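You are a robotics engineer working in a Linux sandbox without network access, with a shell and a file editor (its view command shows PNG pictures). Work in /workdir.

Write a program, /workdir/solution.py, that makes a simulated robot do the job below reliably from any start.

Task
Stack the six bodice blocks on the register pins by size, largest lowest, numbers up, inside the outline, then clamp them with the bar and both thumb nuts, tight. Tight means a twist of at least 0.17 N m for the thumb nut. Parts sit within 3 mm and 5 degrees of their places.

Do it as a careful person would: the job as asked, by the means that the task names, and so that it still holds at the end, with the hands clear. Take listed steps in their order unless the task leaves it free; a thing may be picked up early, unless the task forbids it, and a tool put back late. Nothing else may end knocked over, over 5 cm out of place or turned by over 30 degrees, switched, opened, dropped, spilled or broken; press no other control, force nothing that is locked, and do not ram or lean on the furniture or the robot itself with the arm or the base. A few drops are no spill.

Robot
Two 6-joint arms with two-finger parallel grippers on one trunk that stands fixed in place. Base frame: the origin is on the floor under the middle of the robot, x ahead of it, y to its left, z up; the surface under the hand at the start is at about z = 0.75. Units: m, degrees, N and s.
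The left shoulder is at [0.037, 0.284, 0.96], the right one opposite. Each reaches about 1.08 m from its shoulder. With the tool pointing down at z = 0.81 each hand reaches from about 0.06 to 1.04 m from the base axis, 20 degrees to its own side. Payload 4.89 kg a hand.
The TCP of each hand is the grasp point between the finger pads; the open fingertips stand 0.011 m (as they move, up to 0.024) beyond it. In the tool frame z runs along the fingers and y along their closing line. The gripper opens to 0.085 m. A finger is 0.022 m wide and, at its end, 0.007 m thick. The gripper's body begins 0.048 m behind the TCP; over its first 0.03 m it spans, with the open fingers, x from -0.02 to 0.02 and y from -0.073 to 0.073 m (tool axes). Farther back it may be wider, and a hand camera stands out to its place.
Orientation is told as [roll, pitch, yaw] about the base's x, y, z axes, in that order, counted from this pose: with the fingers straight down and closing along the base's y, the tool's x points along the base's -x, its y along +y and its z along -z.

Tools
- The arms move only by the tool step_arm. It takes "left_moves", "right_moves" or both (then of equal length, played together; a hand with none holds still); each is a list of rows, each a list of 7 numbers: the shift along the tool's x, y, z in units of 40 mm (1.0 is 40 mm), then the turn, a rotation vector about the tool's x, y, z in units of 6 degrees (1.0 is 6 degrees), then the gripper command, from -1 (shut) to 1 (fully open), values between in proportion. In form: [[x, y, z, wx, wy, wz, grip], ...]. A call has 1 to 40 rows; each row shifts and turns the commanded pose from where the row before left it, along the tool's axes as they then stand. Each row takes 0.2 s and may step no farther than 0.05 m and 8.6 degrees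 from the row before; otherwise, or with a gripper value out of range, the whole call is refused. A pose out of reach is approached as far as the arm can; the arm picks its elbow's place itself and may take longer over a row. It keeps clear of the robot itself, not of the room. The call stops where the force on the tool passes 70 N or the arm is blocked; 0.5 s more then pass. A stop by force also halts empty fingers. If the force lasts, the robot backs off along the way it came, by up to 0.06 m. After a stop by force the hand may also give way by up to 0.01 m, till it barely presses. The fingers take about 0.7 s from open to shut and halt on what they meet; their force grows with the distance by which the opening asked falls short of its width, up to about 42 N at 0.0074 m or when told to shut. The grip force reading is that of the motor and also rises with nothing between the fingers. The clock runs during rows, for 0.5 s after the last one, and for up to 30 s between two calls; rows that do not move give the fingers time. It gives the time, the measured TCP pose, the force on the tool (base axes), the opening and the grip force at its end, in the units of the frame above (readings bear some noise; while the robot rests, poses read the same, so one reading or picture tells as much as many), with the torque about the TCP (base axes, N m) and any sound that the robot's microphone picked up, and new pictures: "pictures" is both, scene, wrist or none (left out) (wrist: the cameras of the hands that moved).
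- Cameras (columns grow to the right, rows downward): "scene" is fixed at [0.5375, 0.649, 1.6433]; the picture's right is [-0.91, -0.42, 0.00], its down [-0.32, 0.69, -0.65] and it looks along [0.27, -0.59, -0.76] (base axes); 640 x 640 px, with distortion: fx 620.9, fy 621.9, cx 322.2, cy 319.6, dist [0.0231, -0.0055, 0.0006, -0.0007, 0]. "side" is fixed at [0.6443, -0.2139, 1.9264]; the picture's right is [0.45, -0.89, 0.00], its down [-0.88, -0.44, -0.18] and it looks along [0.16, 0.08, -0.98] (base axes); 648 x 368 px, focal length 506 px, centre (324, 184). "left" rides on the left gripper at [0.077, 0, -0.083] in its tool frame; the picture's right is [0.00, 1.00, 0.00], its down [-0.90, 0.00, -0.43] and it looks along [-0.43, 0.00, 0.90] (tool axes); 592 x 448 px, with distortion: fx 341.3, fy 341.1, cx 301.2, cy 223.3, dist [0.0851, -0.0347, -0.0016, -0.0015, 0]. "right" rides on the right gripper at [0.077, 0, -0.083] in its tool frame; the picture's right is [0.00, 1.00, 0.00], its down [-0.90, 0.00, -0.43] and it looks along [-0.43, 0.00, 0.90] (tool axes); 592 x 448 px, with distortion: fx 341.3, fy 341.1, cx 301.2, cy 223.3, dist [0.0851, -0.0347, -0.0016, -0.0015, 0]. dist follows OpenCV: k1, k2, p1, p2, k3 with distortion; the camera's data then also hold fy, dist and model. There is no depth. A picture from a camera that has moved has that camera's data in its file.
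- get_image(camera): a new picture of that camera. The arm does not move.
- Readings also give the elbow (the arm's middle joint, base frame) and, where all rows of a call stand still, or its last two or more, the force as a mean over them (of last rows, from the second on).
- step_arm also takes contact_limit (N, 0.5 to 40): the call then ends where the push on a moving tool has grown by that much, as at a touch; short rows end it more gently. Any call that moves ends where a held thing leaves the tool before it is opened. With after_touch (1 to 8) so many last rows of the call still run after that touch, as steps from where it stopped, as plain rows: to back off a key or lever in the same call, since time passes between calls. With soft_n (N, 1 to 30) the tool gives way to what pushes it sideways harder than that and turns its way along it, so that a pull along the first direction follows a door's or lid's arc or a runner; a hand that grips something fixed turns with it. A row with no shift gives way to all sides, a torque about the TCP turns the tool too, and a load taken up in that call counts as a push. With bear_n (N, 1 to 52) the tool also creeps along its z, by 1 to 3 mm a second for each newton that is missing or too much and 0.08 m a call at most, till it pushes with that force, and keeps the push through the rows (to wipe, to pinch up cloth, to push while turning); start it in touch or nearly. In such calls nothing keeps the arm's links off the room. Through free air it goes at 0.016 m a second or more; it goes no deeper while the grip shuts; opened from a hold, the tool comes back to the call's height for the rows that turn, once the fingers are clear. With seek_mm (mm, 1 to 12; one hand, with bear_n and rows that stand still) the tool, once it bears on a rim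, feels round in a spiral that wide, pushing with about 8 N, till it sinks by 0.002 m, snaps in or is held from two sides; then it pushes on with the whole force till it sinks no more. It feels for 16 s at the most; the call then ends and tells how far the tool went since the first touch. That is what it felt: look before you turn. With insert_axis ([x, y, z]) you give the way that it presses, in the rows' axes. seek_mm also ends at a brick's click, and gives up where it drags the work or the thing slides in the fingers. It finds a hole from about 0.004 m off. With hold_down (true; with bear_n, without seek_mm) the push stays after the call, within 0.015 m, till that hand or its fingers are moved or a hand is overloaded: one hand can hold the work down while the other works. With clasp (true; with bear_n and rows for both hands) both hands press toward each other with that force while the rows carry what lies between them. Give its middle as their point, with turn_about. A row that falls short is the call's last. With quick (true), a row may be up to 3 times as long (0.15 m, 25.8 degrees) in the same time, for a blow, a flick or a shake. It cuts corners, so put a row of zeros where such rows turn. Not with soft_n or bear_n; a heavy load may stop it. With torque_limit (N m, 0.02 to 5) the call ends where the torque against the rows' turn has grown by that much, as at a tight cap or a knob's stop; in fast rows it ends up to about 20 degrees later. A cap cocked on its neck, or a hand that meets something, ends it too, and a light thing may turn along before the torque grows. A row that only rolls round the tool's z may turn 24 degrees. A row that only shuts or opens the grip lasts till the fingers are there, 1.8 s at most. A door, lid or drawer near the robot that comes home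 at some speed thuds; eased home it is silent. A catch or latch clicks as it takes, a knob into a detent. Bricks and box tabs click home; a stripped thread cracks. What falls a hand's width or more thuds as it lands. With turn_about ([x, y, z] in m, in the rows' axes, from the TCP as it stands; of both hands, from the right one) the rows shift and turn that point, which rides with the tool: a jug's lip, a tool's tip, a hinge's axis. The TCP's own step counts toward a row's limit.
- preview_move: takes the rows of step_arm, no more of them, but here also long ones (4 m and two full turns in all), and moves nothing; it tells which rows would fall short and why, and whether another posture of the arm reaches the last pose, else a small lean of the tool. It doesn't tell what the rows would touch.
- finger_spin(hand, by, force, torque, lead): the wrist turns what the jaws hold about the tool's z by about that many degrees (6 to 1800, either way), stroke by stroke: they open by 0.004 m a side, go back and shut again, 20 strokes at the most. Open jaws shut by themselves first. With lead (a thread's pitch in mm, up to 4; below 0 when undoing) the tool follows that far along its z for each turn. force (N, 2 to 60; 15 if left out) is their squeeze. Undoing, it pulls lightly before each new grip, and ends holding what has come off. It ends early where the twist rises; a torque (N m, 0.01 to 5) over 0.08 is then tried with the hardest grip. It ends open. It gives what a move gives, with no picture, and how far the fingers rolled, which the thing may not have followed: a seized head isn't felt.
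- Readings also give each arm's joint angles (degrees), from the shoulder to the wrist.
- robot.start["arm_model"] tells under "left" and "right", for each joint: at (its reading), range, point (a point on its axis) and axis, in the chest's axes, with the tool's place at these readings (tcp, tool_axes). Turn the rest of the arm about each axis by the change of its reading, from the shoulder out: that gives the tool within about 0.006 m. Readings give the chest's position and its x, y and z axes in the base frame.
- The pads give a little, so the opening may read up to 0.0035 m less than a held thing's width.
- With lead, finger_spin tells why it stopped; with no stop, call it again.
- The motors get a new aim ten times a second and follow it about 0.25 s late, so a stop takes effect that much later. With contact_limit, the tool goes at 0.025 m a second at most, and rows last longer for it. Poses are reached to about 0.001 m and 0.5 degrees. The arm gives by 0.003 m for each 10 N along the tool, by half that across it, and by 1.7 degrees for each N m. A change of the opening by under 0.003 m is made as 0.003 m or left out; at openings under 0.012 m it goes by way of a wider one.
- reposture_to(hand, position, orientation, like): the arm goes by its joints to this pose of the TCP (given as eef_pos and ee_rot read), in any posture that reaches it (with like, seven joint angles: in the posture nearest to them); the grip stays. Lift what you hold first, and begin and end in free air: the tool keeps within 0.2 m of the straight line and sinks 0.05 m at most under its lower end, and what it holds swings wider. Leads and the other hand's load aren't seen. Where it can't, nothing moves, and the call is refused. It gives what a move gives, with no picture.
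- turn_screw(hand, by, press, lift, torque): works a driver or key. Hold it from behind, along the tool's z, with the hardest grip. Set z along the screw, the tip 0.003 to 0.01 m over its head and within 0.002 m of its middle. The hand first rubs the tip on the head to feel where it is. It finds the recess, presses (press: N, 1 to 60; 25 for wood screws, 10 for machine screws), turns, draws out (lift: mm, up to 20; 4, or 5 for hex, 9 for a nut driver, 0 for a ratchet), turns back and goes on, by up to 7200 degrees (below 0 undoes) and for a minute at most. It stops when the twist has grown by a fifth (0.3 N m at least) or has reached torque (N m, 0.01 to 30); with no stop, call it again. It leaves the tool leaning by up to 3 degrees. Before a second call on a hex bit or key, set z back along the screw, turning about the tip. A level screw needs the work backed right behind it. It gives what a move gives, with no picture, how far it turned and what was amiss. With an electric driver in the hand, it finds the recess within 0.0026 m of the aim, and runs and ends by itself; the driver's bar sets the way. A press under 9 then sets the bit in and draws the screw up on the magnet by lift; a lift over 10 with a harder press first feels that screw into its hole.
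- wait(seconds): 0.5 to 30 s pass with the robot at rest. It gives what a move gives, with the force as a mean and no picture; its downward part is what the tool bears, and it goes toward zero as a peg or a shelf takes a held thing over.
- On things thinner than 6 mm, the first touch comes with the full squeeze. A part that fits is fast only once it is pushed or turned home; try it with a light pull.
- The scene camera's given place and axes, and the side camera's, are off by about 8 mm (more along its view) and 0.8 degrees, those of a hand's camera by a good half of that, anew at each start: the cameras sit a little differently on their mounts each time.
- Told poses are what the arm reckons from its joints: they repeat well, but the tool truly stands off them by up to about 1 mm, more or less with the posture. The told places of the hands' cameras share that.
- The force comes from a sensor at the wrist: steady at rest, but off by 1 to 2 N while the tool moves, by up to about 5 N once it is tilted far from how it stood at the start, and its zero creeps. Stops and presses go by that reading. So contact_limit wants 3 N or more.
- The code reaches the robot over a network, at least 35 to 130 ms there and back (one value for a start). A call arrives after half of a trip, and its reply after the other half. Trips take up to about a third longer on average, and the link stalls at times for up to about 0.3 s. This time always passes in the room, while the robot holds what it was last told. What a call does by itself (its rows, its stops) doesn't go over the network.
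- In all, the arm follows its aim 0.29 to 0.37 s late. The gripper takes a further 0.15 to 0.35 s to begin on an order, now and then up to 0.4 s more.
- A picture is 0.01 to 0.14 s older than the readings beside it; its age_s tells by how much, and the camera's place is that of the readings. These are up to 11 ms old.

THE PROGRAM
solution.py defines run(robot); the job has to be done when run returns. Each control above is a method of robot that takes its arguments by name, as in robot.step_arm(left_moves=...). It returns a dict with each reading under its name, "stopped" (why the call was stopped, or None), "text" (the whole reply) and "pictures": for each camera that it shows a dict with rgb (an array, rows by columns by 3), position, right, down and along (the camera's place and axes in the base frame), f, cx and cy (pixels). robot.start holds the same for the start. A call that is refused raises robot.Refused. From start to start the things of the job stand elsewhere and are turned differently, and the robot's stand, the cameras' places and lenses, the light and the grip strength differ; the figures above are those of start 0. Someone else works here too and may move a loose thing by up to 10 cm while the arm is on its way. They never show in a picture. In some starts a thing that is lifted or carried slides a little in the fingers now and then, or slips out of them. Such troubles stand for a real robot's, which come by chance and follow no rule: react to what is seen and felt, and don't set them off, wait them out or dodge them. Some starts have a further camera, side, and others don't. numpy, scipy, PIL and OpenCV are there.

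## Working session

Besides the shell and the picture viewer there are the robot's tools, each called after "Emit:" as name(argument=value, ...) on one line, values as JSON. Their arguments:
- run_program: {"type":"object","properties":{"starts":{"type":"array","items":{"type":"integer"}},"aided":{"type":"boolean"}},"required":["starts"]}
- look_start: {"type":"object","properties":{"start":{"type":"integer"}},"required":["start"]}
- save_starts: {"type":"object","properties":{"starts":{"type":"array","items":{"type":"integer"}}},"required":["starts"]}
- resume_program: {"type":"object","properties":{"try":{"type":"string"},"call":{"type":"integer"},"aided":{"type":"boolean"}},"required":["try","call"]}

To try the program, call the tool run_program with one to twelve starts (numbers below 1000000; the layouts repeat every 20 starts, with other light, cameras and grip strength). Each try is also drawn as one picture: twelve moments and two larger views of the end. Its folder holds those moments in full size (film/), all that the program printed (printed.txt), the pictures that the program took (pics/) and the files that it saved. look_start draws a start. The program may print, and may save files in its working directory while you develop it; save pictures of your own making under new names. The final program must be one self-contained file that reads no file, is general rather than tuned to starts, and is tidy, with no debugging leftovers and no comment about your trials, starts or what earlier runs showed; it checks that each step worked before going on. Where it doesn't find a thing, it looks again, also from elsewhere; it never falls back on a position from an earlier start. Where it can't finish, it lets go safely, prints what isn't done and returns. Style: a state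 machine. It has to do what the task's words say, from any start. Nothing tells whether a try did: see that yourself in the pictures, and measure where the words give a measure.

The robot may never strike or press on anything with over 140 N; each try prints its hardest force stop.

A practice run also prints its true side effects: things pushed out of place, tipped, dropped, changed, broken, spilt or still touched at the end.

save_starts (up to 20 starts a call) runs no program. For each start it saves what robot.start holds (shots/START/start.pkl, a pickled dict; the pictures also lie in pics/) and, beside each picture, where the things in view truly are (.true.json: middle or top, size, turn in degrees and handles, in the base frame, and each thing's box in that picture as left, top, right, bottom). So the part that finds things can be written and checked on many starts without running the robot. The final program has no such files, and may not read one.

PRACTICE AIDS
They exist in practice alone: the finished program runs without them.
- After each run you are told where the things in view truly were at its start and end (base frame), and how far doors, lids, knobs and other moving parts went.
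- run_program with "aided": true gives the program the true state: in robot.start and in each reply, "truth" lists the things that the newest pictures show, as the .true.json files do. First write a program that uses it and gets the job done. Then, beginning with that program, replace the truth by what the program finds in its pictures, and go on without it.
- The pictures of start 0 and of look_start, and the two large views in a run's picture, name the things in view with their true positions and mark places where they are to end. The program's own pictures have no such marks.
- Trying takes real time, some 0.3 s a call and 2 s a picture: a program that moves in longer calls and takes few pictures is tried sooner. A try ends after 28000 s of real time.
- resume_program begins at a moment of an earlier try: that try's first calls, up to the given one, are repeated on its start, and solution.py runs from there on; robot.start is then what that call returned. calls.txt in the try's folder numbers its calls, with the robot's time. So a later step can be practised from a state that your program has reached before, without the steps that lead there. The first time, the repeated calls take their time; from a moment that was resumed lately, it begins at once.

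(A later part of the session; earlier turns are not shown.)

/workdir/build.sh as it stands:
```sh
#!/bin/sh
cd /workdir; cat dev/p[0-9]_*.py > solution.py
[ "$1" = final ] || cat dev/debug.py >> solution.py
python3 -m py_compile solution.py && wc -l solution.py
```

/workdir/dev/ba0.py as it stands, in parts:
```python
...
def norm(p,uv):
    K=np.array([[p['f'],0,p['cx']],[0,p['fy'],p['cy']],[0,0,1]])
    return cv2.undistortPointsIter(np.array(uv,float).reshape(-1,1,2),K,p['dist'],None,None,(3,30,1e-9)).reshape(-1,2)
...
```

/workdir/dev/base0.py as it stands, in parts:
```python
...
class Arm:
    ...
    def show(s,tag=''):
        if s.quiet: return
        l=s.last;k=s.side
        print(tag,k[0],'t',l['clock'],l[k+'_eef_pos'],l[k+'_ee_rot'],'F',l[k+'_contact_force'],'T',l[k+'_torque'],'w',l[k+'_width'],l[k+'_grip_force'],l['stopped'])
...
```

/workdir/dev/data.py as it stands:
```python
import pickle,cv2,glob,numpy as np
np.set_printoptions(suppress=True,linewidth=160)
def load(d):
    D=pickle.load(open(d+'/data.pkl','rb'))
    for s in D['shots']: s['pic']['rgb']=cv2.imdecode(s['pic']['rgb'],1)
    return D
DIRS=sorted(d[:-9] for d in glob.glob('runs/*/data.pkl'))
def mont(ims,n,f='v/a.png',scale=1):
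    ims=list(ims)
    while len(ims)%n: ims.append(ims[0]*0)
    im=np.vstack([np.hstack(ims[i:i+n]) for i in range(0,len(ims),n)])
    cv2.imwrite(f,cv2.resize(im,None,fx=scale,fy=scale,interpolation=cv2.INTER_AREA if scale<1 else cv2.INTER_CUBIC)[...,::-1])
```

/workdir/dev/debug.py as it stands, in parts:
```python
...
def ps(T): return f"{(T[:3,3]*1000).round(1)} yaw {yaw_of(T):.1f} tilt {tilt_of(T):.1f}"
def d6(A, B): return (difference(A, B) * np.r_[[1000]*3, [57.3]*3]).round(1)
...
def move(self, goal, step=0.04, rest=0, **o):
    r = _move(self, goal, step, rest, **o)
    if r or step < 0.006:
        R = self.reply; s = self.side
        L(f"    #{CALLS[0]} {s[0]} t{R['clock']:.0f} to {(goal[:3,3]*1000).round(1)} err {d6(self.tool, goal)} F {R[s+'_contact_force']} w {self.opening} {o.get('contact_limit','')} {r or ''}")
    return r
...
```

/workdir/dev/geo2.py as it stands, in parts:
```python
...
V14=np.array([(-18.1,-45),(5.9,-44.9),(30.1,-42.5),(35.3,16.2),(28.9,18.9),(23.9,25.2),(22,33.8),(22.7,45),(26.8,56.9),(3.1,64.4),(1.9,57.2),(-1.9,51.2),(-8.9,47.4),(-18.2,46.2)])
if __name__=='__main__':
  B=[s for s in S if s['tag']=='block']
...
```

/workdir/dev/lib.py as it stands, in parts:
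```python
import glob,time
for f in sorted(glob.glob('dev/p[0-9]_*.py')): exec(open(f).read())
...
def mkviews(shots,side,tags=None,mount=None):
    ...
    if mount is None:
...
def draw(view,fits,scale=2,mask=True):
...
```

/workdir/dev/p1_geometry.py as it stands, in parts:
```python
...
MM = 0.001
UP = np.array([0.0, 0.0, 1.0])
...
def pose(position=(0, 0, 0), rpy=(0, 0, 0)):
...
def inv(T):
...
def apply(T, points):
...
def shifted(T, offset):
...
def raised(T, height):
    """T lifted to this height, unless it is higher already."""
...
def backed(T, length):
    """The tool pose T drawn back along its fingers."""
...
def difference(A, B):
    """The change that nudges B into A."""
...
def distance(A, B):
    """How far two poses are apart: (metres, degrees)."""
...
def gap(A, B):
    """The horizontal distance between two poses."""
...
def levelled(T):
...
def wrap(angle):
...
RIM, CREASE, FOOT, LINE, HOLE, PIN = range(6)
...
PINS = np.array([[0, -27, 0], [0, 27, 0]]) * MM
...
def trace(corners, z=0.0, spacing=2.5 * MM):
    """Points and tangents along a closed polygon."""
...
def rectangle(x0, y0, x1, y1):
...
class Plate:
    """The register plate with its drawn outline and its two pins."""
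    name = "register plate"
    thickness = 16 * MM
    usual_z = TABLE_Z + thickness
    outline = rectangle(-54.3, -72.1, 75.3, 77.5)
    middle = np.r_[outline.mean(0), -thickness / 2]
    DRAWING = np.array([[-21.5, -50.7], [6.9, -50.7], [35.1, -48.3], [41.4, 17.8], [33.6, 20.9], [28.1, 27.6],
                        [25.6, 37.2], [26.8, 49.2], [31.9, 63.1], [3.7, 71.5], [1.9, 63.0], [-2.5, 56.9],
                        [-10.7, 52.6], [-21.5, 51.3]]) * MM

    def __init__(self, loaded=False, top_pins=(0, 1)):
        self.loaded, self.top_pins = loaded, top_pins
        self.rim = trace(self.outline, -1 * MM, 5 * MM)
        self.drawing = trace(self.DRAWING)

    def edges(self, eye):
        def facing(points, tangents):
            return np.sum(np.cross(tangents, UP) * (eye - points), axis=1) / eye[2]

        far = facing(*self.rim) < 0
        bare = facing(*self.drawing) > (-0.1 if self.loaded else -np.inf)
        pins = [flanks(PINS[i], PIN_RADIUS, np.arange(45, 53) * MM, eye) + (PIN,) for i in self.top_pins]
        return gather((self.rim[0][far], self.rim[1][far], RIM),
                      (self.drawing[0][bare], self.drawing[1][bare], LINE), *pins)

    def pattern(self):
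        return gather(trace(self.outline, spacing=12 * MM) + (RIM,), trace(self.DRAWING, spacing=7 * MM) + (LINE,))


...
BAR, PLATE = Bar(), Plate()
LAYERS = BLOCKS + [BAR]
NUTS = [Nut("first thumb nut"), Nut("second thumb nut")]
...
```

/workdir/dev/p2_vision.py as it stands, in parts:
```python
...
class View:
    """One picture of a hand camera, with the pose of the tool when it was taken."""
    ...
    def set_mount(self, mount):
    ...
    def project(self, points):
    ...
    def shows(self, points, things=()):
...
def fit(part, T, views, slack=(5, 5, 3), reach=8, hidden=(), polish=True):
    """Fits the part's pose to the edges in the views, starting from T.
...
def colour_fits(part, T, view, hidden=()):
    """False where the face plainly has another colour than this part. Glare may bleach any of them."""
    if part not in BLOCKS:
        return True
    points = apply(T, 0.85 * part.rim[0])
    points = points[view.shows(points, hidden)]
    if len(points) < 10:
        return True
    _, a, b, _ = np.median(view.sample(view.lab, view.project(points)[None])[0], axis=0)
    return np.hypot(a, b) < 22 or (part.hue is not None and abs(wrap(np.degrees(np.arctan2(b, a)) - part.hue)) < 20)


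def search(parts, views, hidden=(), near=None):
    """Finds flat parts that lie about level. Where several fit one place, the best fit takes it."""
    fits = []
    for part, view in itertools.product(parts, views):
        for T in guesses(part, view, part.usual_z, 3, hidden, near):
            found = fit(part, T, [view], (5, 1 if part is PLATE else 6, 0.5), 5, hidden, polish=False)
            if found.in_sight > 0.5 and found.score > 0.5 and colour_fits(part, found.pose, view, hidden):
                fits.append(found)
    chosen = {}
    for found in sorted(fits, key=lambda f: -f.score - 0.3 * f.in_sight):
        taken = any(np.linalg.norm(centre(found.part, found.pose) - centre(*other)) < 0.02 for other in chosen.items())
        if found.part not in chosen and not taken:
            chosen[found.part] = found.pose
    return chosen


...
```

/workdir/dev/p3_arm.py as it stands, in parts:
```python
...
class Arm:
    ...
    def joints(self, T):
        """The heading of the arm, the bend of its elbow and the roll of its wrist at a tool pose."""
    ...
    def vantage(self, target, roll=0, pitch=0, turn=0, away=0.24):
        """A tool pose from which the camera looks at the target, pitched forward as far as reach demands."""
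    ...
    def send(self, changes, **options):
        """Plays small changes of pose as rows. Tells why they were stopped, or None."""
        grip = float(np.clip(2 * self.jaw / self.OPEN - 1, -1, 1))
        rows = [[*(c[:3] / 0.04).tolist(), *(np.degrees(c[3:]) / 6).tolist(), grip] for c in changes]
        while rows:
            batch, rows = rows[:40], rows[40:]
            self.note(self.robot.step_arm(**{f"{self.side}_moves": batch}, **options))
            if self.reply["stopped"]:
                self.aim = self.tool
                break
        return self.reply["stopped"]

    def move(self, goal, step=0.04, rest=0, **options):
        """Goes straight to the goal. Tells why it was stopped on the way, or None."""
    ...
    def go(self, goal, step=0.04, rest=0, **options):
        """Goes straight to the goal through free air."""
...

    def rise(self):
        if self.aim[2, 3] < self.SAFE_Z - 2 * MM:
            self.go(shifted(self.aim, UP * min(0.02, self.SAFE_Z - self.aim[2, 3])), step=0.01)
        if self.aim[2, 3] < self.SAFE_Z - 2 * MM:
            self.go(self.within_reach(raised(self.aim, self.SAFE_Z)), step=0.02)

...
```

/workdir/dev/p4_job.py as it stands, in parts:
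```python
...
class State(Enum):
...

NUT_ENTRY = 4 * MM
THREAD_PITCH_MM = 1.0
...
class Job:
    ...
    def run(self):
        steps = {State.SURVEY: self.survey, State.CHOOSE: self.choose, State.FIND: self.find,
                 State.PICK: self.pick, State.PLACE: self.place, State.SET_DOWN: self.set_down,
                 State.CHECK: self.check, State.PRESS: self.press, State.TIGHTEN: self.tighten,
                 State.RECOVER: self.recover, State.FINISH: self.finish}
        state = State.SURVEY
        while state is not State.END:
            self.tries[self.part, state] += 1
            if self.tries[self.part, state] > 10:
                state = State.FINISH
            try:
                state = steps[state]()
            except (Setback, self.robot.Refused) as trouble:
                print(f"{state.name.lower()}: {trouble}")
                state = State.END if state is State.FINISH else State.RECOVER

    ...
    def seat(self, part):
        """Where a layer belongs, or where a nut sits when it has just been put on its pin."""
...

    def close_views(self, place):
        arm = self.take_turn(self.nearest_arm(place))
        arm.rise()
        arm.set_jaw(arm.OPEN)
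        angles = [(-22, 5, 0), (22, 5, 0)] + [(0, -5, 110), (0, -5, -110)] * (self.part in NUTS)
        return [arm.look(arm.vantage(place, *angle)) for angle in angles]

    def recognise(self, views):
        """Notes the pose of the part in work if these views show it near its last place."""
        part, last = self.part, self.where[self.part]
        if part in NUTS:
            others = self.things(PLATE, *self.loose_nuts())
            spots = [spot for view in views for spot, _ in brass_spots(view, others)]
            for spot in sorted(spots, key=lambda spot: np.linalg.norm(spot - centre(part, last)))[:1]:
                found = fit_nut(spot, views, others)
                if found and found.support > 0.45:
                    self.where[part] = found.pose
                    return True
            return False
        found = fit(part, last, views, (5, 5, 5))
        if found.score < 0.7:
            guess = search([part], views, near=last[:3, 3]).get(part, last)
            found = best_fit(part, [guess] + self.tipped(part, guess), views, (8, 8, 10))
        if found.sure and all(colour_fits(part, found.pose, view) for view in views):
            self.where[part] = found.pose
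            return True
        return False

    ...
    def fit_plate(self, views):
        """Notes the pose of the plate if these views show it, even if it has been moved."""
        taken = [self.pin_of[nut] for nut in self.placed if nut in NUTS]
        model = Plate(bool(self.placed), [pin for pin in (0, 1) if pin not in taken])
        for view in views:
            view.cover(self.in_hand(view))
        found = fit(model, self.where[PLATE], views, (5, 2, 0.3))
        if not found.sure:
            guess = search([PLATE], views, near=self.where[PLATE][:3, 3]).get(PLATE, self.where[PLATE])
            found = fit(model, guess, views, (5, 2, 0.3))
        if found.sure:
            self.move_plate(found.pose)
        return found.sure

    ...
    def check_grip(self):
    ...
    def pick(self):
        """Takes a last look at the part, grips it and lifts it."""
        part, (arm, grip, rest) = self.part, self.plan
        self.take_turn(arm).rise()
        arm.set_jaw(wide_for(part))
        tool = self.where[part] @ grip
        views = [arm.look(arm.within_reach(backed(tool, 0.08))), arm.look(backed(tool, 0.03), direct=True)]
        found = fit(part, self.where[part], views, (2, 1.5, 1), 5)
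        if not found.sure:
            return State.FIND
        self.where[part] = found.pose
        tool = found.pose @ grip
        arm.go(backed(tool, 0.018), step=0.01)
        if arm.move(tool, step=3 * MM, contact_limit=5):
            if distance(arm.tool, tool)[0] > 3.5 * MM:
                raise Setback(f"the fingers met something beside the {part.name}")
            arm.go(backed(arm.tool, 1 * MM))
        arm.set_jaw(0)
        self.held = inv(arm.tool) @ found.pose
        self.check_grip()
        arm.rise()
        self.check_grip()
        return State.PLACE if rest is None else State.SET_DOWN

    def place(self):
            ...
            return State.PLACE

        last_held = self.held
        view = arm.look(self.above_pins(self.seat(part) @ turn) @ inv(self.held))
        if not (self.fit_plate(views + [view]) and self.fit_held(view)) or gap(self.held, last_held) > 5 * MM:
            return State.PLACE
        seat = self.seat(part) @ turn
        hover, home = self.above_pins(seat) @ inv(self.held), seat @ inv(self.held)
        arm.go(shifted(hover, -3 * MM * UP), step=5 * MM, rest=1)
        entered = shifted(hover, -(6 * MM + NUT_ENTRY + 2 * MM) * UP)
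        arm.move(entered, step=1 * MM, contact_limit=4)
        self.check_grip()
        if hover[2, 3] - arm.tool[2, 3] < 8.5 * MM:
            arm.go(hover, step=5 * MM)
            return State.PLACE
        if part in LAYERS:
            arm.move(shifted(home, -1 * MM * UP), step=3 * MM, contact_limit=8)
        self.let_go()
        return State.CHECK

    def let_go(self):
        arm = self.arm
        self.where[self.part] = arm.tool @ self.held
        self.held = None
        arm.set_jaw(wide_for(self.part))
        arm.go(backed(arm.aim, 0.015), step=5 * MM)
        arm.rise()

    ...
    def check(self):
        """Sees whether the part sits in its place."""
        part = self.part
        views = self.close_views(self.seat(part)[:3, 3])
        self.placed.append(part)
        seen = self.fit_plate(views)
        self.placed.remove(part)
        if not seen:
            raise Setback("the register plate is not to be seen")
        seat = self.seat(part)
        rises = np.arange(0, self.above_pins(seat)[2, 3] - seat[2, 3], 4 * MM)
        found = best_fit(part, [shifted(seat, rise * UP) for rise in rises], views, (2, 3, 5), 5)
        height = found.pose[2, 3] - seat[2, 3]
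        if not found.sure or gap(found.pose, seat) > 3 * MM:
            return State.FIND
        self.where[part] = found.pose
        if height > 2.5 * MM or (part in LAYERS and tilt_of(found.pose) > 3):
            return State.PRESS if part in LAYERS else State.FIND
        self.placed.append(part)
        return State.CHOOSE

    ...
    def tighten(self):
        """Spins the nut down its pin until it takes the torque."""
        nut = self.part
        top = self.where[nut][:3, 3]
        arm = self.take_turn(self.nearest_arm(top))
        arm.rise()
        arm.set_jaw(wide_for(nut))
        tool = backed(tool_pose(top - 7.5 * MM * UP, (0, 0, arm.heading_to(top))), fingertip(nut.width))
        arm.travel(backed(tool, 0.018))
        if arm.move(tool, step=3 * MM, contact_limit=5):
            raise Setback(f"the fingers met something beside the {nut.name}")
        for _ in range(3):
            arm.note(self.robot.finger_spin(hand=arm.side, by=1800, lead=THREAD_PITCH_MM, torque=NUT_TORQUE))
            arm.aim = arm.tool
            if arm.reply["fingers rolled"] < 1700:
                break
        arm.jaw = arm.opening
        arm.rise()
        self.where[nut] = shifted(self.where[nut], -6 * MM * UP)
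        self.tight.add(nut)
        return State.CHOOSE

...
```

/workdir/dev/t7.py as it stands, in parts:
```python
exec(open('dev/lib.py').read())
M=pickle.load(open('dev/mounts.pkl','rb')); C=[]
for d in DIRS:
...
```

```bash
cd /workdir; wc -l dev/p*.py; grep -n "" runs/008_start0/log.txt | cut -c1-190 | sed -n '1,50p'; echo ...; grep -n "clamp bar" runs/008_start0/log.txt | cut -c1-190 | sed -n '2,24p'
```

```text
  312 dev/p1_geometry.py
  368 dev/p2_vision.py
  139 dev/p3_arm.py
  486 dev/p4_job.py
 1305 total
1:SURVEY None #0 t0
2:    calibrated [ 4.1 -2.6 -7.4  0.   0.   0.6]
3:    calibrated [ 7.7  1.3  1.3  0.1 -0.8  0.1]
4:    search [0, 1, 2, 3, 4, 5, 13, 14, 15, 16, 17, 18] 
5:       block 8 [ 797.4 -131.7  773.9] yaw -86.4 tilt 0.0 
6:       block 16 [798.1 -40.  772.3] yaw -91.5 tilt 0.3 
7:       block 12 [ 798.7 -225.7  772.7] yaw -90.4 tilt 0.1 
8:       block 14 [840.  240.7 773.1] yaw -87.6 tilt 0.1 
9:       clamp bar [743.1 279.9 775.3] yaw 1.1 tilt 0.1 
10:       block 18 [838.7 330.6 770.5] yaw -91.6 tilt 0.7 
11:       register plate [833.2 102.5 765.7] yaw -93.6 tilt 0.2 
12:       block 10 [832.8 422.  777.5] yaw -86.5 tilt 0.1
13:FIND block 18 #30 t76
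14:    fit block 18 [26, 27] sup 0.77 h 0.67 w 0.66 vis 1.00 [838.  331.8 772.8] yaw -91.9 tilt 0.8 d [-0.7  1.2  2.3 -1.2 -0.1 -0.4]
15:    plan left rpy [-1. -1. -2.] grip [ 0.  0. 90.] [10.2 18.  13.9] joints [ 3. 64. -5.] rest False cpu 0.1
16:PICK block 18 #32 t93
17:    fit block 18 [28, 29] sup 0.85 h 0.86 w 0.84 vis 1.00 [838.7 331.5 772.1] yaw -91.7 tilt 0.3 d [ 0.7 -0.3 -0.7  0.6  0.2  0.2]
18:    #38 l t102 to [856.3 320.8 786.1] err [-0.3  0.6 -0.1 -0.  -0.   0.1] F [-0.2, -0.2, 0.4] w 0.0743 5 
19:PLACE block 18 #41 t106
20:    fit register plate [30, 31] sup 0.88 h 0.76 w 0.82 vis 0.74 [833.2 102.6 765.7] yaw -93.5 tilt 0.5 d [-0.   0.1  0.   0.3 -0.2  0.1]
21:    best_fit block 18 [31] sup 0.82 h 0.61 w 0.82 vis 0.87 [857.2 182.4 871.3] yaw -93.4 tilt 1.0 d [-0.1  0.8  0.8  0.9 -0.2 -0. ]
22:    fit register plate [30, 31, 32] sup 0.90 h 0.76 w 0.82 vis 0.74 [833.2 102.5 765.7] yaw -93.5 tilt 0.6 d [ 0.  -0.  -0.   0.1 -0.1 -0. ]
23:    best_fit block 18 [32] sup 0.74 h 0.67 w 0.74 vis 0.87 [833.1 102.8 831.5] yaw -93.4 tilt 0.5 d [-0.   0.1  0.2  0.   0.2 -0. ]
24:    #46 l t116 to [850.4  91.  841.9] err [-0.3  0.5  0.1  0.   0.   0.1] F [0.1, 0.2, 0.1] w 0.0601  
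25:    #47 l t119 to [850.4  91.  832.9] err [-0.1  0.5 -0.4  0.   0.   0.1] F [0.2, 0.1, -0.4] w 0.0601 4 
26:    #48 l t123 to [850.4  91.  783.9] err [-0.2  0.2  1.7  0.1  0.   0.1] F [-0.6, 0.0, 3.5] w 0.0601 8 
27:    #50 l t126 to [850.4  91.1 798.9] err [ 0.  -0.  -0.8  0.  -0.1  0.1] F [-0.1, -0.2, -0.6] w 0.0739  
28:CHECK block 18 #52 t128
29:    fit register plate [33, 34] sup 0.89 h 0.81 w 0.83 vis 1.00 [833.  102.6 765.8] yaw -93.5 tilt 0.4 d [-0.3  0.1  0.2 -0.1  0.1  0. ]
30:    best_fit block 18 [33, 34] sup 0.64 h 0.64 w 0.59 vis 1.00 [832.9 102.2 771.2] yaw -93.2 tilt 1.9 d [-0.  -0.3 -0.7 -2.3 -0.4  0.3]
31:FIND block 16 #55 t134
32:    fit block 16 [35, 36] sup 0.80 h 0.75 w 0.76 vis 1.00 [798.2 -39.8 772.8] yaw -91.3 tilt 0.2 d [ 0.   0.2  0.5  0.5 -0.   0.1]
33:    plan left rpy [ 0. -0. -1.] grip [ 0.  0. 90.] [ 9.5 17.2 14.4] joints [-23.  34.  22.] rest False cpu 0.1
34:PICK block 16 #57 t138
35:    fit block 16 [37, 38] sup 0.84 h 0.78 w 0.83 vis 1.00 [798.6 -39.7 772.6] yaw -91.3 tilt 0.2 d [ 0.4  0.1 -0.3  0.   0.2  0. ]
36:    #63 l t147 to [815.6 -49.6 786.9] err [ 0.5 -0.  -0.3  0.1  0.1  0. ] F [0.2, 0.1, 0.0] w 0.0712 5 
37:PLACE block 16 #66 t152
38:    fit register plate [39, 40] sup 0.89 h 0.82 w 0.84 vis 0.69 [833.2 102.7 765.8] yaw -93.5 tilt 0.5 d [ 0.2  0.1 -0.   0.1 -0.1 -0. ]
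39:    best_fit block 16 [40] sup 0.85 h 0.81 w 0.85 vis 0.87 [858.  180.  870.7] yaw -93.4 tilt 0.7 d [-0.2  0.2  0.2  0.1 -0.4  0.1]
40:    fit register plate [39, 40, 41] sup 0.89 h 0.82 w 0.78 vis 0.69 [833.2 102.6 765.6] yaw -93.5 tilt 0.5 d [ 0.  -0.1 -0.2 -0.1 -0.   0. ]
41:    best_fit block 16 [41] sup 0.84 h 0.65 w 0.84 vis 0.87 [833.5 102.6 831.2] yaw -93.4 tilt 0.5 d [-0.1  0.   0.3 -0.   0.2 -0. ]
42:    #71 l t160 to [850.6  91.7 842.5] err [ 0.4 -0.  -0.7  0.1  0.1  0.1] F [0.0, 0.2, -0.1] w 0.0567  
43:    #72 l t162 to [850.6  91.7 833.5] err [ 0.3  0.3 -0.9  0.1  0.1  0.1] F [0.5, 0.3, 0.1] w 0.0567 4 
44:    #73 l t164 to [850.6  91.7 790.5] err [ 0.4  0.3 37.3  0.2  0.   0.1] F [0.0, 0.2, 0.4] w 0.0567 8 stopped in row 5 (left hand): the force on the tool changed by as much as was asked;
45:    #75 l t167 to [851.   91.8 842.8] err [-0.   0.3 -0.2 -0.1  0.   0. ] F [0.4, 0.0, -0.5] w 0.0708  
46:CHECK block 16 #77 t169
47:    fit register plate [42, 43] sup 0.91 h 0.81 w 0.87 vis 1.00 [833.  102.6 765.9] yaw -93.5 tilt 0.4 d [-0.2 -0.   0.3  0.   0.2 -0. ]
48:    best_fit block 16 [42, 43] sup 0.70 h 0.78 w 0.68 vis 1.00 [832.6 102.  778. ] yaw -93.4 tilt 0.4 d [-0.4 -0.5  0.1 -0.8 -0.1  0.1]
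49:FIND block 14 #80 t175
50:    fit block 14 [44, 45] sup 0.82 h 0.76 w 0.80 vis 1.00 [840.3 240.9 772.7] yaw -87.6 tilt 0.5 d [ 0.3  0.2 -0.4  0.4 -0.  -0. ]
...
134:FIND clamp bar #206 t405
135:    fit clamp bar [84, 85] sup 0.66 h 0.71 w 0.64 vis 1.00 [742.6 280.3 775.4] yaw 1.2 tilt 0.5 d [-0.4  0.4  0.1 -0.4  0.1  0.1]
137:       clamp bar [742.8 280.1 775.7] yaw 1.2 tilt 0.1
138:    best_fit clamp bar [84, 85] sup 0.66 h 0.71 w 0.64 vis 1.00 [742.6 280.3 775.4] yaw 1.1 tilt 0.6 d [-0.1  0.2 -0.3 -0.5  0.2 -0. ]
140:PICK clamp bar #208 t410
141:    fit clamp bar [86, 87] sup 0.85 h 0.81 w 0.83 vis 1.00 [742.7 279.9 775.5] yaw 1.0 tilt 0.6 d [ 0.1 -0.5  0.1  0.  -0.1 -0.1]
143:PLACE clamp bar #217 t426
145:    best_fit clamp bar [89] sup 0.73 h 0.74 w 0.73 vis 0.63 [859.3 170.8 864.6] yaw -93.3 tilt 2.2 d [ 1.7 -0.7 -3.1  0.2 -2.3  0.2]
147:    best_fit clamp bar [90] sup 0.76 h 0.68 w 0.76 vis 0.63 [832.6 102.6 836.6] yaw -93.5 tilt 1.9 d [-1.7  0.3  2.6  0.   1.8 -0.2]
152:CHECK clamp bar #228 t445
154:    best_fit clamp bar [91, 92] sup 0.49 h 0.75 w 0.46 vis 1.00 [834.1 102.1 815.3] yaw -93.4 tilt 1.2 d [ 1.  -0.2  5.1 -1.8 -0.4  0.2]
155:FIND clamp bar #231 t451
156:    fit clamp bar [93, 94] sup 0.48 h 0.73 w 0.46 vis 1.00 [834.4 102.  814.7] yaw -93.4 tilt 1.3 d [ 0.6  0.  -1.8 -1.6 -0.7  0.2]
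158:       clamp bar [821.7  73.4 773. ] yaw 81.3 tilt 0.0
159:    best_fit clamp bar [93, 94] sup 0.43 h 0.40 w 0.16 vis 1.00 [819.8  74.6 776.6] yaw 80.3 tilt 15.7 d [ -2.    1.1   3.5 -15.6   1.5  -0.9]
162:       clamp bar [852.2 104.3 767. ] yaw 86.2 tilt 0.1
163:    fit clamp bar [107, 108] sup 0.36 h 0.21 w 0.21 vis 1.00 [851.1 104.5 769.7] yaw 87.4 tilt 3.3 d [-1.1  0.2  2.7  1.6 -2.8  1.2]
165:       clamp bar [826.9 114.4 770.6] yaw 87.0 tilt 0.0
166:    best_fit clamp bar [107, 108] sup 0.46 h 0.23 w 0.10 vis 1.00 [826.9 113.7 771. ] yaw 86.5 tilt 12.2 d [ 0.1 -0.7  0.5 12.2 -0.6 -0.5]
169:       clamp bar [818.5  75.2 781.9] yaw 81.9 tilt 0.0
170:    fit clamp bar [121, 122] sup 0.50 h 0.31 w 0.36 vis 1.00 [818.2  75.9 784.9] yaw 81.9 tilt 11.9 d [ -0.3   0.7   3.  -11.7   2.2  -0.1]
172:    best_fit clamp bar [121, 122] sup 0.51 h 0.29 w 0.36 vis 1.00 [818.3  76.  785. ] yaw 81.8 tilt 14.9 d [ -0.3   0.8   3.  -14.6   2.5  -0.1]
175:       clamp bar [851.6 104.3 767.8] yaw 86.3 tilt 0.1
```

```bash
cd /workdir; sed -n '49,156p' runs/008_start0/log.txt | cut -c1-230 | grep -E "^ +#|CHECK|plan" | grep -v " w 0.0[0-9]* *$"
cat > dev/show.py <<'E'
# usage: show.py run_dir "[idx]" [scale] [overlay]
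import sys
exec(open('dev/lib.py').read())
PARTS={p.name:p for p in [PLATE]+LAYERS+NUTS}
def loadrun(d):
    S=pickle.load(open(d+'/shots.pkl','rb'))
    return S
def mk(s):
    pic=dict(s['pic']); pic['rgb']=cv2.imdecode(pic['rgb'],1)
    v=View(pic,s['tool'],s['w'],s['mount']); v.s=s; return v
if __name__=='__main__' and len(sys.argv)>2:
    S=loadrun(sys.argv[1]); ims=[]
    for i in eval(sys.argv[2]):
        v=mk(S[i]); s=S[i]; fits=[]
        if len(sys.argv)>4:
            nx=S[min(i+int(sys.argv[4]),len(S)-1)]
            if s['held'] is not None: fits.append((PARTS[s['part']],v.tool@(nx['held'] if nx['held'] is not None else s['held'])))
            elif s['part'] in nx['where']: fits.append((PARTS[s['part']],nx['where'][s['part']]))
        im=draw(v,fits,2,False); cv2.putText(im,f"{i} {s['tag']} {s['part']}",(10,40),0,1.3,(255,0,255),3); ims.append(im)
    sc=float(sys.argv[3]) if len(sys.argv)>3 else 0.8
    mont(ims,min(len(ims),max(1,int(1800/(592*sc)))),scale=sc/2)
E
python3 dev/show.py runs/008_start0 "[86,87,89,90,91,92]" 0.9
```

```text
    plan left rpy [ 0. -0.  2.] grip [ 0.  0. 90.] [ 8.7 16.4 15. ] joints [-4. 59.  6.] rest False cpu 0.1
    #88 l t189 to [856.9 232.9 787.3] err [ 0.8 -0.2 -0.4 -0.1 -0.1 -0.1] F [-0.4, -0.1, 0.3] w 0.0685 5 
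    #97 l t204 to [850.3  92.6 833.4] err [ 0.2 -0.2 -0.5 -0.1  0.  -0.2] F [-0.1, -0.1, -0.2] w 0.054 4 
    #98 l t208 to [850.3  92.6 796.4] err [ 0.2 -0.3  1.8 -0.1  0.  -0.2] F [-0.3, 0.3, 3.3] w 0.054 8 
CHECK block 14 #102 t213
    plan right rpy [-0. -8. -0.] grip [ 0. -8. 90.] [ 7.9 12.7 15.3] joints [ 4. 79. -5.] rest False cpu 0.1
    #115 r t238 to [ 811.9 -233.1  787.7] err [-0.3  0.8  1.2 -0.3 -0.1 -0.2] F [-0.1, -0.1, 0.2] w 0.0651 5 
    #124 r t253 to [845.3  93.4 835.5] err [ 0.1  0.6  1.   0.2 -0.   0.2] F [-0.2, 0.2, -0.2] w 0.0512 4 
    #125 r t255 to [845.3  93.4 804.5] err [-0.3  0.5 25.   0.2 -0.1  0.2] F [-0.2, -0.5, 1.9] w 0.0512 8 stopped in row 6 (right hand): the force on the tool changed by as much as was asked; the commanded pose now lies on the row
CHECK block 12 #129 t260
    #137 l t280 to [833.  102.3 813.7] err [-0.4  0.4 -0.  -0.1  0.2  0. ] F [0.3, 0.2, 2.3] w 0.0 12 
CHECK block 12 #139 t283
    plan left rpy [-1. -0.  3.] grip [ 0.  0. 90.] [ 7.2 14.7 16. ] joints [10. 67. -6.] rest False cpu 0.7
    #150 l t304 to [850.2 417.9 788.6] err [ 0.1  1.  -2.5 -0.2 -0.2  0.2] F [0.2, 0.2, 0.1] w 0.0624 5 
    #159 l t320 to [847.5  94.  832.7] err [-0.2  0.4 -0.5 -0.2  0.1  0.1] F [0.0, 0.4, 0.0] w 0.0481 4 
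    #160 l t322 to [847.5  94.  807.7] err [-0.4  1.  19.3 -0.2  0.1  0.1] F [0.3, 0.1, 0.4] w 0.0481 8 stopped in row 5 (left hand): the force on the tool changed by as much as was asked; the commanded pose now lies on the row's 
CHECK block 10 #164 t327
    #171 l t341 to [833.  102.  819.7] err [ 0.8  0.   0.1 -0.   0.  -0.2] F [0.1, -0.1, 1.5] w 0.0 12 
CHECK block 10 #173 t343
    plan left rpy [ 0. -8.  4.] grip [ 0. -8. 90.] [ 6.4 10.9 16.3] joints [-30.  21.  33.] rest False cpu 0.1
    #189 l t378 to [ 809.  -136.8  789.6] err [-0.8 -0.1 -0.5  0.   0.  -0.1] F [-0.7, 0.6, -0.1] w 0.0592 5 
    #198 l t393 to [842.9  94.7 836.2] err [ 0.2 -0.  -1.  -0.4  0.3 -0.2] F [-0.2, 0.1, -0.2] w 0.0447 4 
    #199 l t395 to [842.9  94.7 817.2] err [-0.1 -0.  12.5 -0.1 -0.1 -0.2] F [-0.5, 0.3, -0.3] w 0.0447 8 stopped in row 5 (left hand): the force on the tool changed by as much as was asked; the commanded pose now lies on the row'
CHECK block 8 #203 t400
    plan left rpy [ 0.  1. 91.] grip [ 0.  0. 90.] [ 0.  0. 17.] joints [-0. 88. 91.] rest False cpu 0.6
    #214 l t422 to [742.7 280.  792.5] err [ 1.  -0.4  0.5  0.2  0.2  0.3] F [-0.5, 0.3, 0.4] w 0.0304 5 
    #223 l t439 to [832.7 102.  839.7] err [ 0.7 -0.4 -0.1 -0.2  0.1 -0. ] F [-0.1, 0.1, -0.1] w 0.016 4 
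    #224 l t440 to [832.7 102.  826.7] err [ 0.6 -0.2  7.3 -0.2  0.1 -0. ] F [-0.4, 0.2, 0.9] w 0.016 8 stopped in row 5 (left hand): the force on the tool changed by as much as was asked; the commanded pose now lies on the row's 
CHECK clamp bar #228 t445
```

View /workdir/v/a.png

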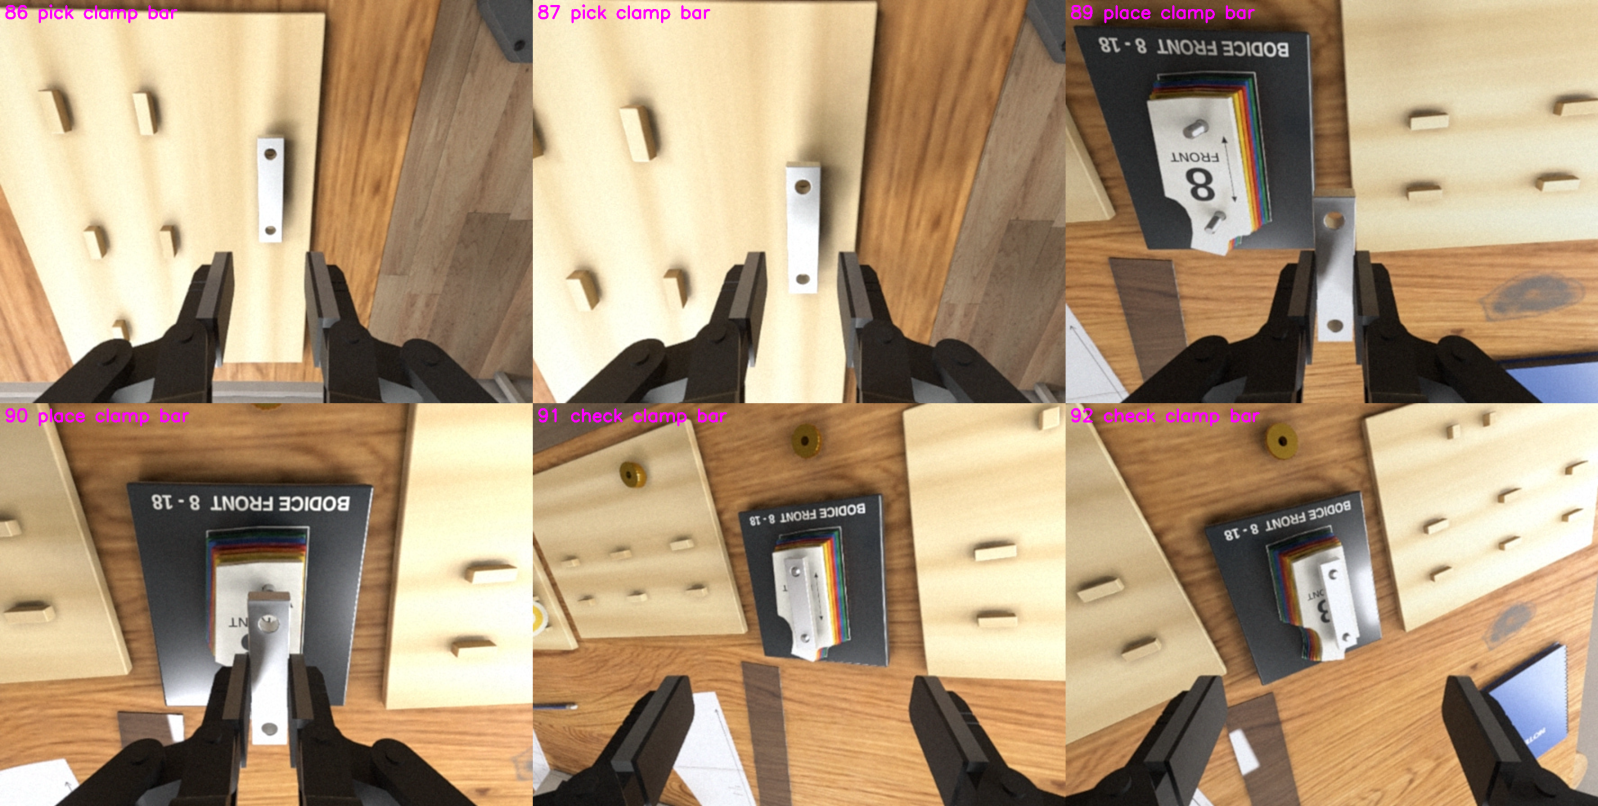

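```bash
cd /workdir; grep -m2 "stopped in row" runs/008_start0/log.txt; grep -B3 "fell short" runs/008_start0/log.txt | cut -c1-200; head -c 1500 runs/008_start0/calls.txt; ls runs/008_start0; du -sh runs/008_start0; df -h /workdir | tail -1
cat > dev/t8.py <<'E'
exec(open('dev/show.py').read().replace("if __name__","if 0 and __name__"))
S=loadrun('runs/008_start0'); ims=[]
for i in (30,31,39,40):
    v=mk(S[i]); T=S[43]['where']['register plate']
    for p in PINS:
        c=v.project(apply(T,p+0.04*UP))
        ims.append(cv2.resize(cv2.getRectSubPix(v.rgb,(90,90),tuple(map(float,c))),None,fx=4,fy=4,interpolation=cv2.INTER_CUBIC))
mont(ims,4)
E
python3 dev/t8.py
```

```text
    #73 l t164 to [850.6  91.7 790.5] err [ 0.4  0.3 37.3  0.2  0.   0.1] F [0.0, 0.2, 0.4] w 0.0567 8 stopped in row 5 (left hand): the force on the tool changed by as much as was asked; the commanded pose now lies on the row's line, as far along as the tool got
    #125 r t255 to [845.3  93.4 804.5] err [-0.3  0.5 25.   0.2 -0.1  0.2] F [-0.2, -0.5, 1.9] w 0.0512 8 stopped in row 6 (right hand): the force on the tool changed by as much as was asked; the commanded pose now lies on the row's line, as far along as the tool got
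    search [261, 262] 
       clamp bar [839.5 114.4 772.5] yaw 86.6 tilt 0.0
    best_fit clamp bar [261, 262] sup 0.47 h 0.22 w 0.23 vis 1.00 [838.7 114.8 772.8] yaw 86.7 tilt 3.3 d [-0.8  0.4  0.3 -3.3  0.2  0.1]
  !! Setback('the right arm did not get there: it fell short')
--
    search [355, 356] 
       clamp bar [838.2 115.3 774.2] yaw 86.8 tilt 0.0
    best_fit clamp bar [355, 356] sup 0.47 h 0.23 w 0.22 vis 1.00 [838.5 114.2 771.4] yaw 86.8 tilt 4.6 d [ 0.3 -1.  -2.8 -4.6  0.7 -0. ]
  !! Setback('the left arm did not get there: it fell short')
1 1.5 s step_arm
2 3.8 s step_arm
3 5.6 s step_arm
4 7.8 s step_arm
5 9.8 s step_arm
6 11.9 s step_arm
7 14.0 s step_arm
8 16.1 s step_arm
9 19.4 s step_arm
10 22.2 s step_arm
11 25.1 s step_arm
12 27.8 s step_arm
13 30.7 s step_arm
14 33.6 s step_arm
15 37.5 s step_arm
16 39.5 s step_arm
17 42.8 s step_arm
18 44.6 s step_arm
19 46.7 s step_arm
20 48.8 s step_arm
21 51.1 s step_arm
22 53.2 s step_arm
23 55.2 s step_arm
24 57.7 s step_arm
25 60.6 s step_arm
26 63.5 s step_arm
27 66.2 s step_arm
28 69.0 s step_arm
29 71.9 s step_arm
30 75.8 s step_arm
31 90.4 s step_arm
32 92.6 s step_arm
33 94.2 s step_arm
34 95.6 s step_arm
35 96.9 s step_arm
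36 98.3 s step_arm
37 99.4 s step_arm
38 101.5 s step_arm
39 103.8 s step_arm
40 105.0 s step_arm
41 106.5 s step_arm
42 109.2 s step_arm
43 111.1 s step_arm
44 113.0 s step_arm
45 114.5 s step_arm
46 116.0 s step_arm
47 118.7 s step_arm
48 122.7 s step_arm
49 124.2 s step_arm
50 125.5 s step_arm
51 126.7 s step_arm
52 128.2 s step_arm
53 129.6 s step_arm
54 131.5 s step_arm
55 133.8 s step_arm
56 136.3 s step_arm
57 138.5 s step_arm
58 140.1 s step_arm
59 141.7 s step_arm
60 143.0 s step_arm
61 144.5 s step_arm
62 145.6 s step_arm
63 147.4 s step_arm
64 149.5 s step_arm
65 150.8 s step_arm
66 152.2 s step_arm
67 153.9 s step_arm
68 155.8 s step_arm
69 157.1 s step_arm
70 158.5 s step_arm
71 159.6 s step_arm
72 162.3 s step_arm
73 163.8 s step_arm
74 165.3 s step_arm
75 166.6 s step_arm
76 167.8 s step_arm
77 168.9 s step_arm
78 170.5 s calls.txt
film
film.png
log.txt
pics
printed.txt
shots.pkl
solution.py
206M	runs/008_start0
/dev/vda        252G  2.1G   80G   3% /
```

View /workdir/v/a.png

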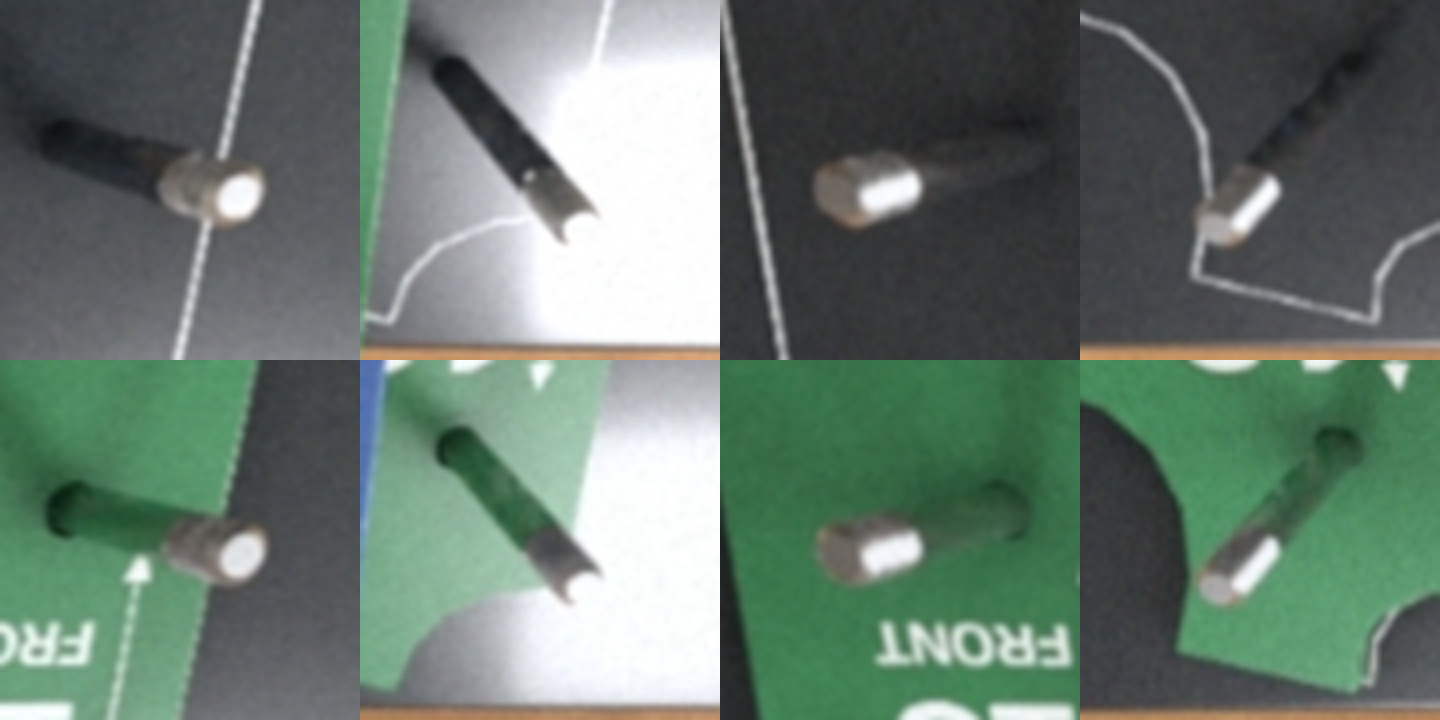

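```bash
cd /workdir; rm -rf runs/008_start0/pics; cat > dev/t9.py <<'E'
exec(open('dev/show.py').read().replace("if __name__","if 0 and __name__"))
M=pickle.load(open('dev/mounts.pkl','rb'))
class Only:
    name='x'
    def __init__(s,kinds): s.k=kinds
    def edges(s,eye):
        p,t,k=PLATE.edges(eye); m=np.isin(k,s.k); return p[m],t[m],k[m]
sets=[]
S=loadrun('runs/008_start0'); V=[mk(S[i]) for i in range(26)]
for v,s in zip(V,S): v.set_mount([x for x in S[26:] if x['side']==s['side']][0]['mount'])
sets.append(([v for v in V if v.s['side']=='left'],S[43]['where']['register plate']))
sets.append(([v for v in V if v.s['side']=='right'],S[43]['where']['register plate']))
for d in DIRS:
    D=load(d); V,m=mkviews(D['shots'],'left',None,M[d,'left'])
    t=[t for t in D['truth'] if t['name']=='register plate'][0]
    T=pose(t['centre'],(0,0,t['yaw']))@pose(-PLATE.middle); T[2,3]=0.766; sets.append((V,T))
for V,T in sets:
    V=[v for v in V if v.shows(apply(T,PLATE.drawing[0])).mean()>0.9 and np.linalg.norm(v.eye-T[:3,3])<0.4]
    if len(V)<3: continue
    A=fit(Only([LINE]),levelled(T),V,(5,5,5),3); 
    out=[]
    for k in(PIN,RIM):
        B=fit(Only([k]),A.pose,V,(5,0.01 if k==PIN else 5,0.01),3); E=inv(A.pose)@B.pose
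        out.append((difference(E,np.eye(4))*np.r_[[1000]*3,[57.3]*3]).round(2)[[0,1,2,5]])
    print(len(V),'drawing sup %.2f'%A.support,ps(A.pose),(A.pose[:2,2]*57.3).round(2),'pins',out[0],'rim',out[1])
E
python3 dev/t9.py
```

```text
6 drawing sup 0.89 [827.6 202.5 766.3] yaw -98.0 tilt 0.1 [-0.03 -0.11] pins [ 0.03 -0.46  0.   -0.13] rim [-0.34 -0.09 -0.19  0.03]
4 drawing sup 0.94 [721.8 144.9 765.8] yaw -88.7 tilt 0.2 [-0.03 -0.15] pins [ 0.35 -0.15  0.   -0.93] rim [-0.11  0.   -0.53  0.07]
12 drawing sup 0.94 [793.2 227.4 765.9] yaw 85.5 tilt 0.1 [ 0.   -0.12] pins [ 0.45 -0.15 -0.    0.06] rim [-0.22  0.19 -0.13  0.02]
7 drawing sup 0.89 [830.  258.7 766.3] yaw -91.7 tilt 0.1 [0.06 0.06] pins [ 0.2  -0.26 -0.    0.38] rim [-0.39  0.14 -0.1   0.04]
```

```bash
cd /workdir; python3 - <<'E'
import numpy as np,re
s=open('dev/p1_geometry.py').read()
old=s[s.index("    DRAWING = np.array("):s.index("    def __init__(self, loaded")]
D=np.array([[-21.5, -50.7], [6.9, -50.7], [35.1, -48.3], [41.4, 17.8], [33.6, 20.9], [28.1, 27.6],[25.6, 37.2], [26.8, 49.2], [31.9, 63.1], [3.7, 71.5], [1.9, 63.0], [-2.5, 56.9],[-10.7, 52.6], [-21.5, 51.3]])+[-0.2,0.2]
P=[f"[{x:.1f}, {y:.1f}]" for x,y in D]
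s=s.replace(old,"    DRAWING = np.array(["+", ".join(P[:6])+",\n                        "+", ".join(P[6:12])+",\n                        "+", ".join(P[12:])+"]) * MM\n\n")
s=s.replace("rectangle(-54.3, -72.1, 75.3, 77.5)","rectangle(-54.8, -71.8, 74.8, 77.8)").replace("trace(self.outline, -1 * MM, 5 * MM)","trace(self.outline, -1.2 * MM, 5 * MM)")
open('dev/p1_geometry.py','w').write(s)

s=open('dev/p2_vision.py').read()
s=s.replace("if found.in_sight > 0.5 and found.score > 0.5 and colour_fits(part, found.pose, view, hidden):\n                fits.append(found)",
 "if found.in_sight > 0.5 and found.score > 0.5 and (found.holes > 0.4 or part is PLATE):\n                fits += [found] * colour_fits(part, found.pose, view, hidden)")
s=s.replace("return np.hypot(a, b) < 22 or (part.hue is not None and abs(wrap(np.degrees(np.arctan2(b, a)) - part.hue)) < 20)",
 "hue = np.degrees(np.arctan2(b, a))\n    return bool(np.hypot(a, b) < 22 or (part.hue is not None and abs(wrap(hue - part.hue)) < 20))")
open('dev/p2_vision.py','w').write(s)

s=open('dev/p3_arm.py').read()
s=s.replace('''    def rise(self):''','''    def sync(self):
        """Counts further moves from where the tool stands, which takes out the error that it has there."""
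        self.aim = self.tool

    def rise(self):''')
s=s.replace('''            if self.reply["stopped"]:
                self.aim = self.tool
''','''            if self.reply["stopped"]:
                self.sync()
''').replace('''            self.aim = self.tool
            raise''','''            self.sync()
            raise''')
open('dev/p3_arm.py','w').write(s)

s=open('dev/p4_job.py').read()
s=s.replace("found = fit(model, self.where[PLATE], views, (5, 2, 0.3))","found = fit(model, levelled(self.where[PLATE]), views, (5, 2, 0.02))")
s=s.replace("found = fit(model, guess, views, (5, 2, 0.3))","found = fit(model, levelled(guess), views, (5, 2, 0.02))")
s=s.replace('''        arm.go(backed(tool, 0.018), step=0.01)
''','''        arm.sync()
        arm.go(backed(tool, 0.018), step=0.01)
''')
old=s[s.index("        arm.go(shifted(hover, -3 * MM * UP)"):s.index("        self.let_go()\n        return State.CHECK")]
new='''        for depth in (2 * MM, 4 * MM):
            arm.sync()
            arm.go(shifted(hover, -depth * UP), step=5 * MM, rest=1)
        arm.move(shifted(hover, -(6 * MM + NUT_ENTRY + 1 * MM) * UP), step=1 * MM, contact_limit=4)
        self.check_grip()
        if hover[2, 3] - arm.tool[2, 3] < 8.5 * MM:
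            arm.go(hover, step=5 * MM)
            return State.PLACE
        if part in LAYERS:
            self.slide_home(home)
'''
s=s.replace(old,new)
s=s.replace('''    def let_go(self):''','''    def slide_home(self, home):
        """Lowers a layer along the pins, easing it sideways where it catches on the shoulder of a thread."""
        for aside in np.array([(0, 0, 0), (0, 0.6, 0), (0, -0.6, 0), (0.6, 0, 0), (-0.6, 0, 0)]) * MM:
            self.arm.move(shifted(home, aside - 1 * MM * UP), step=3 * MM, contact_limit=16)
            if self.arm.tool[2, 3] - home[2, 3] < 3 * MM:
                return
            self.arm.move(raised(shifted(home, -aside), self.arm.tool[2, 3] + 1 * MM))

    def let_go(self):''')
s=s.replace("def close_views(self, place):","def close_views(self, place, away=0.24):").replace("arm.vantage(place, *angle)) for angle in angles]\n\n    def recog","arm.vantage(place, *angle, away)) for angle in angles]\n\n    def recog")
s=s.replace("views = self.close_views(self.seat(part)[:3, 3])","views = self.close_views(self.seat(part)[:3, 3], 0.19)")
s=s.replace("if not found.sure or gap(found.pose, seat) > 3 * MM:","if found.score < 0.45 or gap(found.pose, seat) > 3 * MM:")
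s=s.replace("if found.sure and all(colour_fits(part, found.pose, view) for view in views):","if found.sure and found.holes > 0.4 and all(colour_fits(part, found.pose, view) for view in views):")
s=s.replace("            arm.aim = arm.tool\n","            arm.sync()\n")
s=s.replace("if self.tries[self.part, state] > 10:","if self.tries[self.part, state] > MAX_TRIES:").replace("NUT_ENTRY = 4 * MM","MAX_TRIES = 4\nNUT_ENTRY = 4 * MM")
open('dev/p4_job.py','w').write(s)
s=open('dev/debug.py').read()
s=s.replace("if r or step < 0.006:","if r or step < 0.006 or distance(self.tool, goal)[0] > 0.004:").replace("{r or ''}","{(r or '')[:110]}")
s=s.replace("err {d6(self.tool, goal)} F","el {self.joints(goal)[1]:.0f} err {d6(self.tool, goal)} F")
open('dev/debug.py','w').write(s)
E
./build.sh
```

```text
1393 solution.py
```

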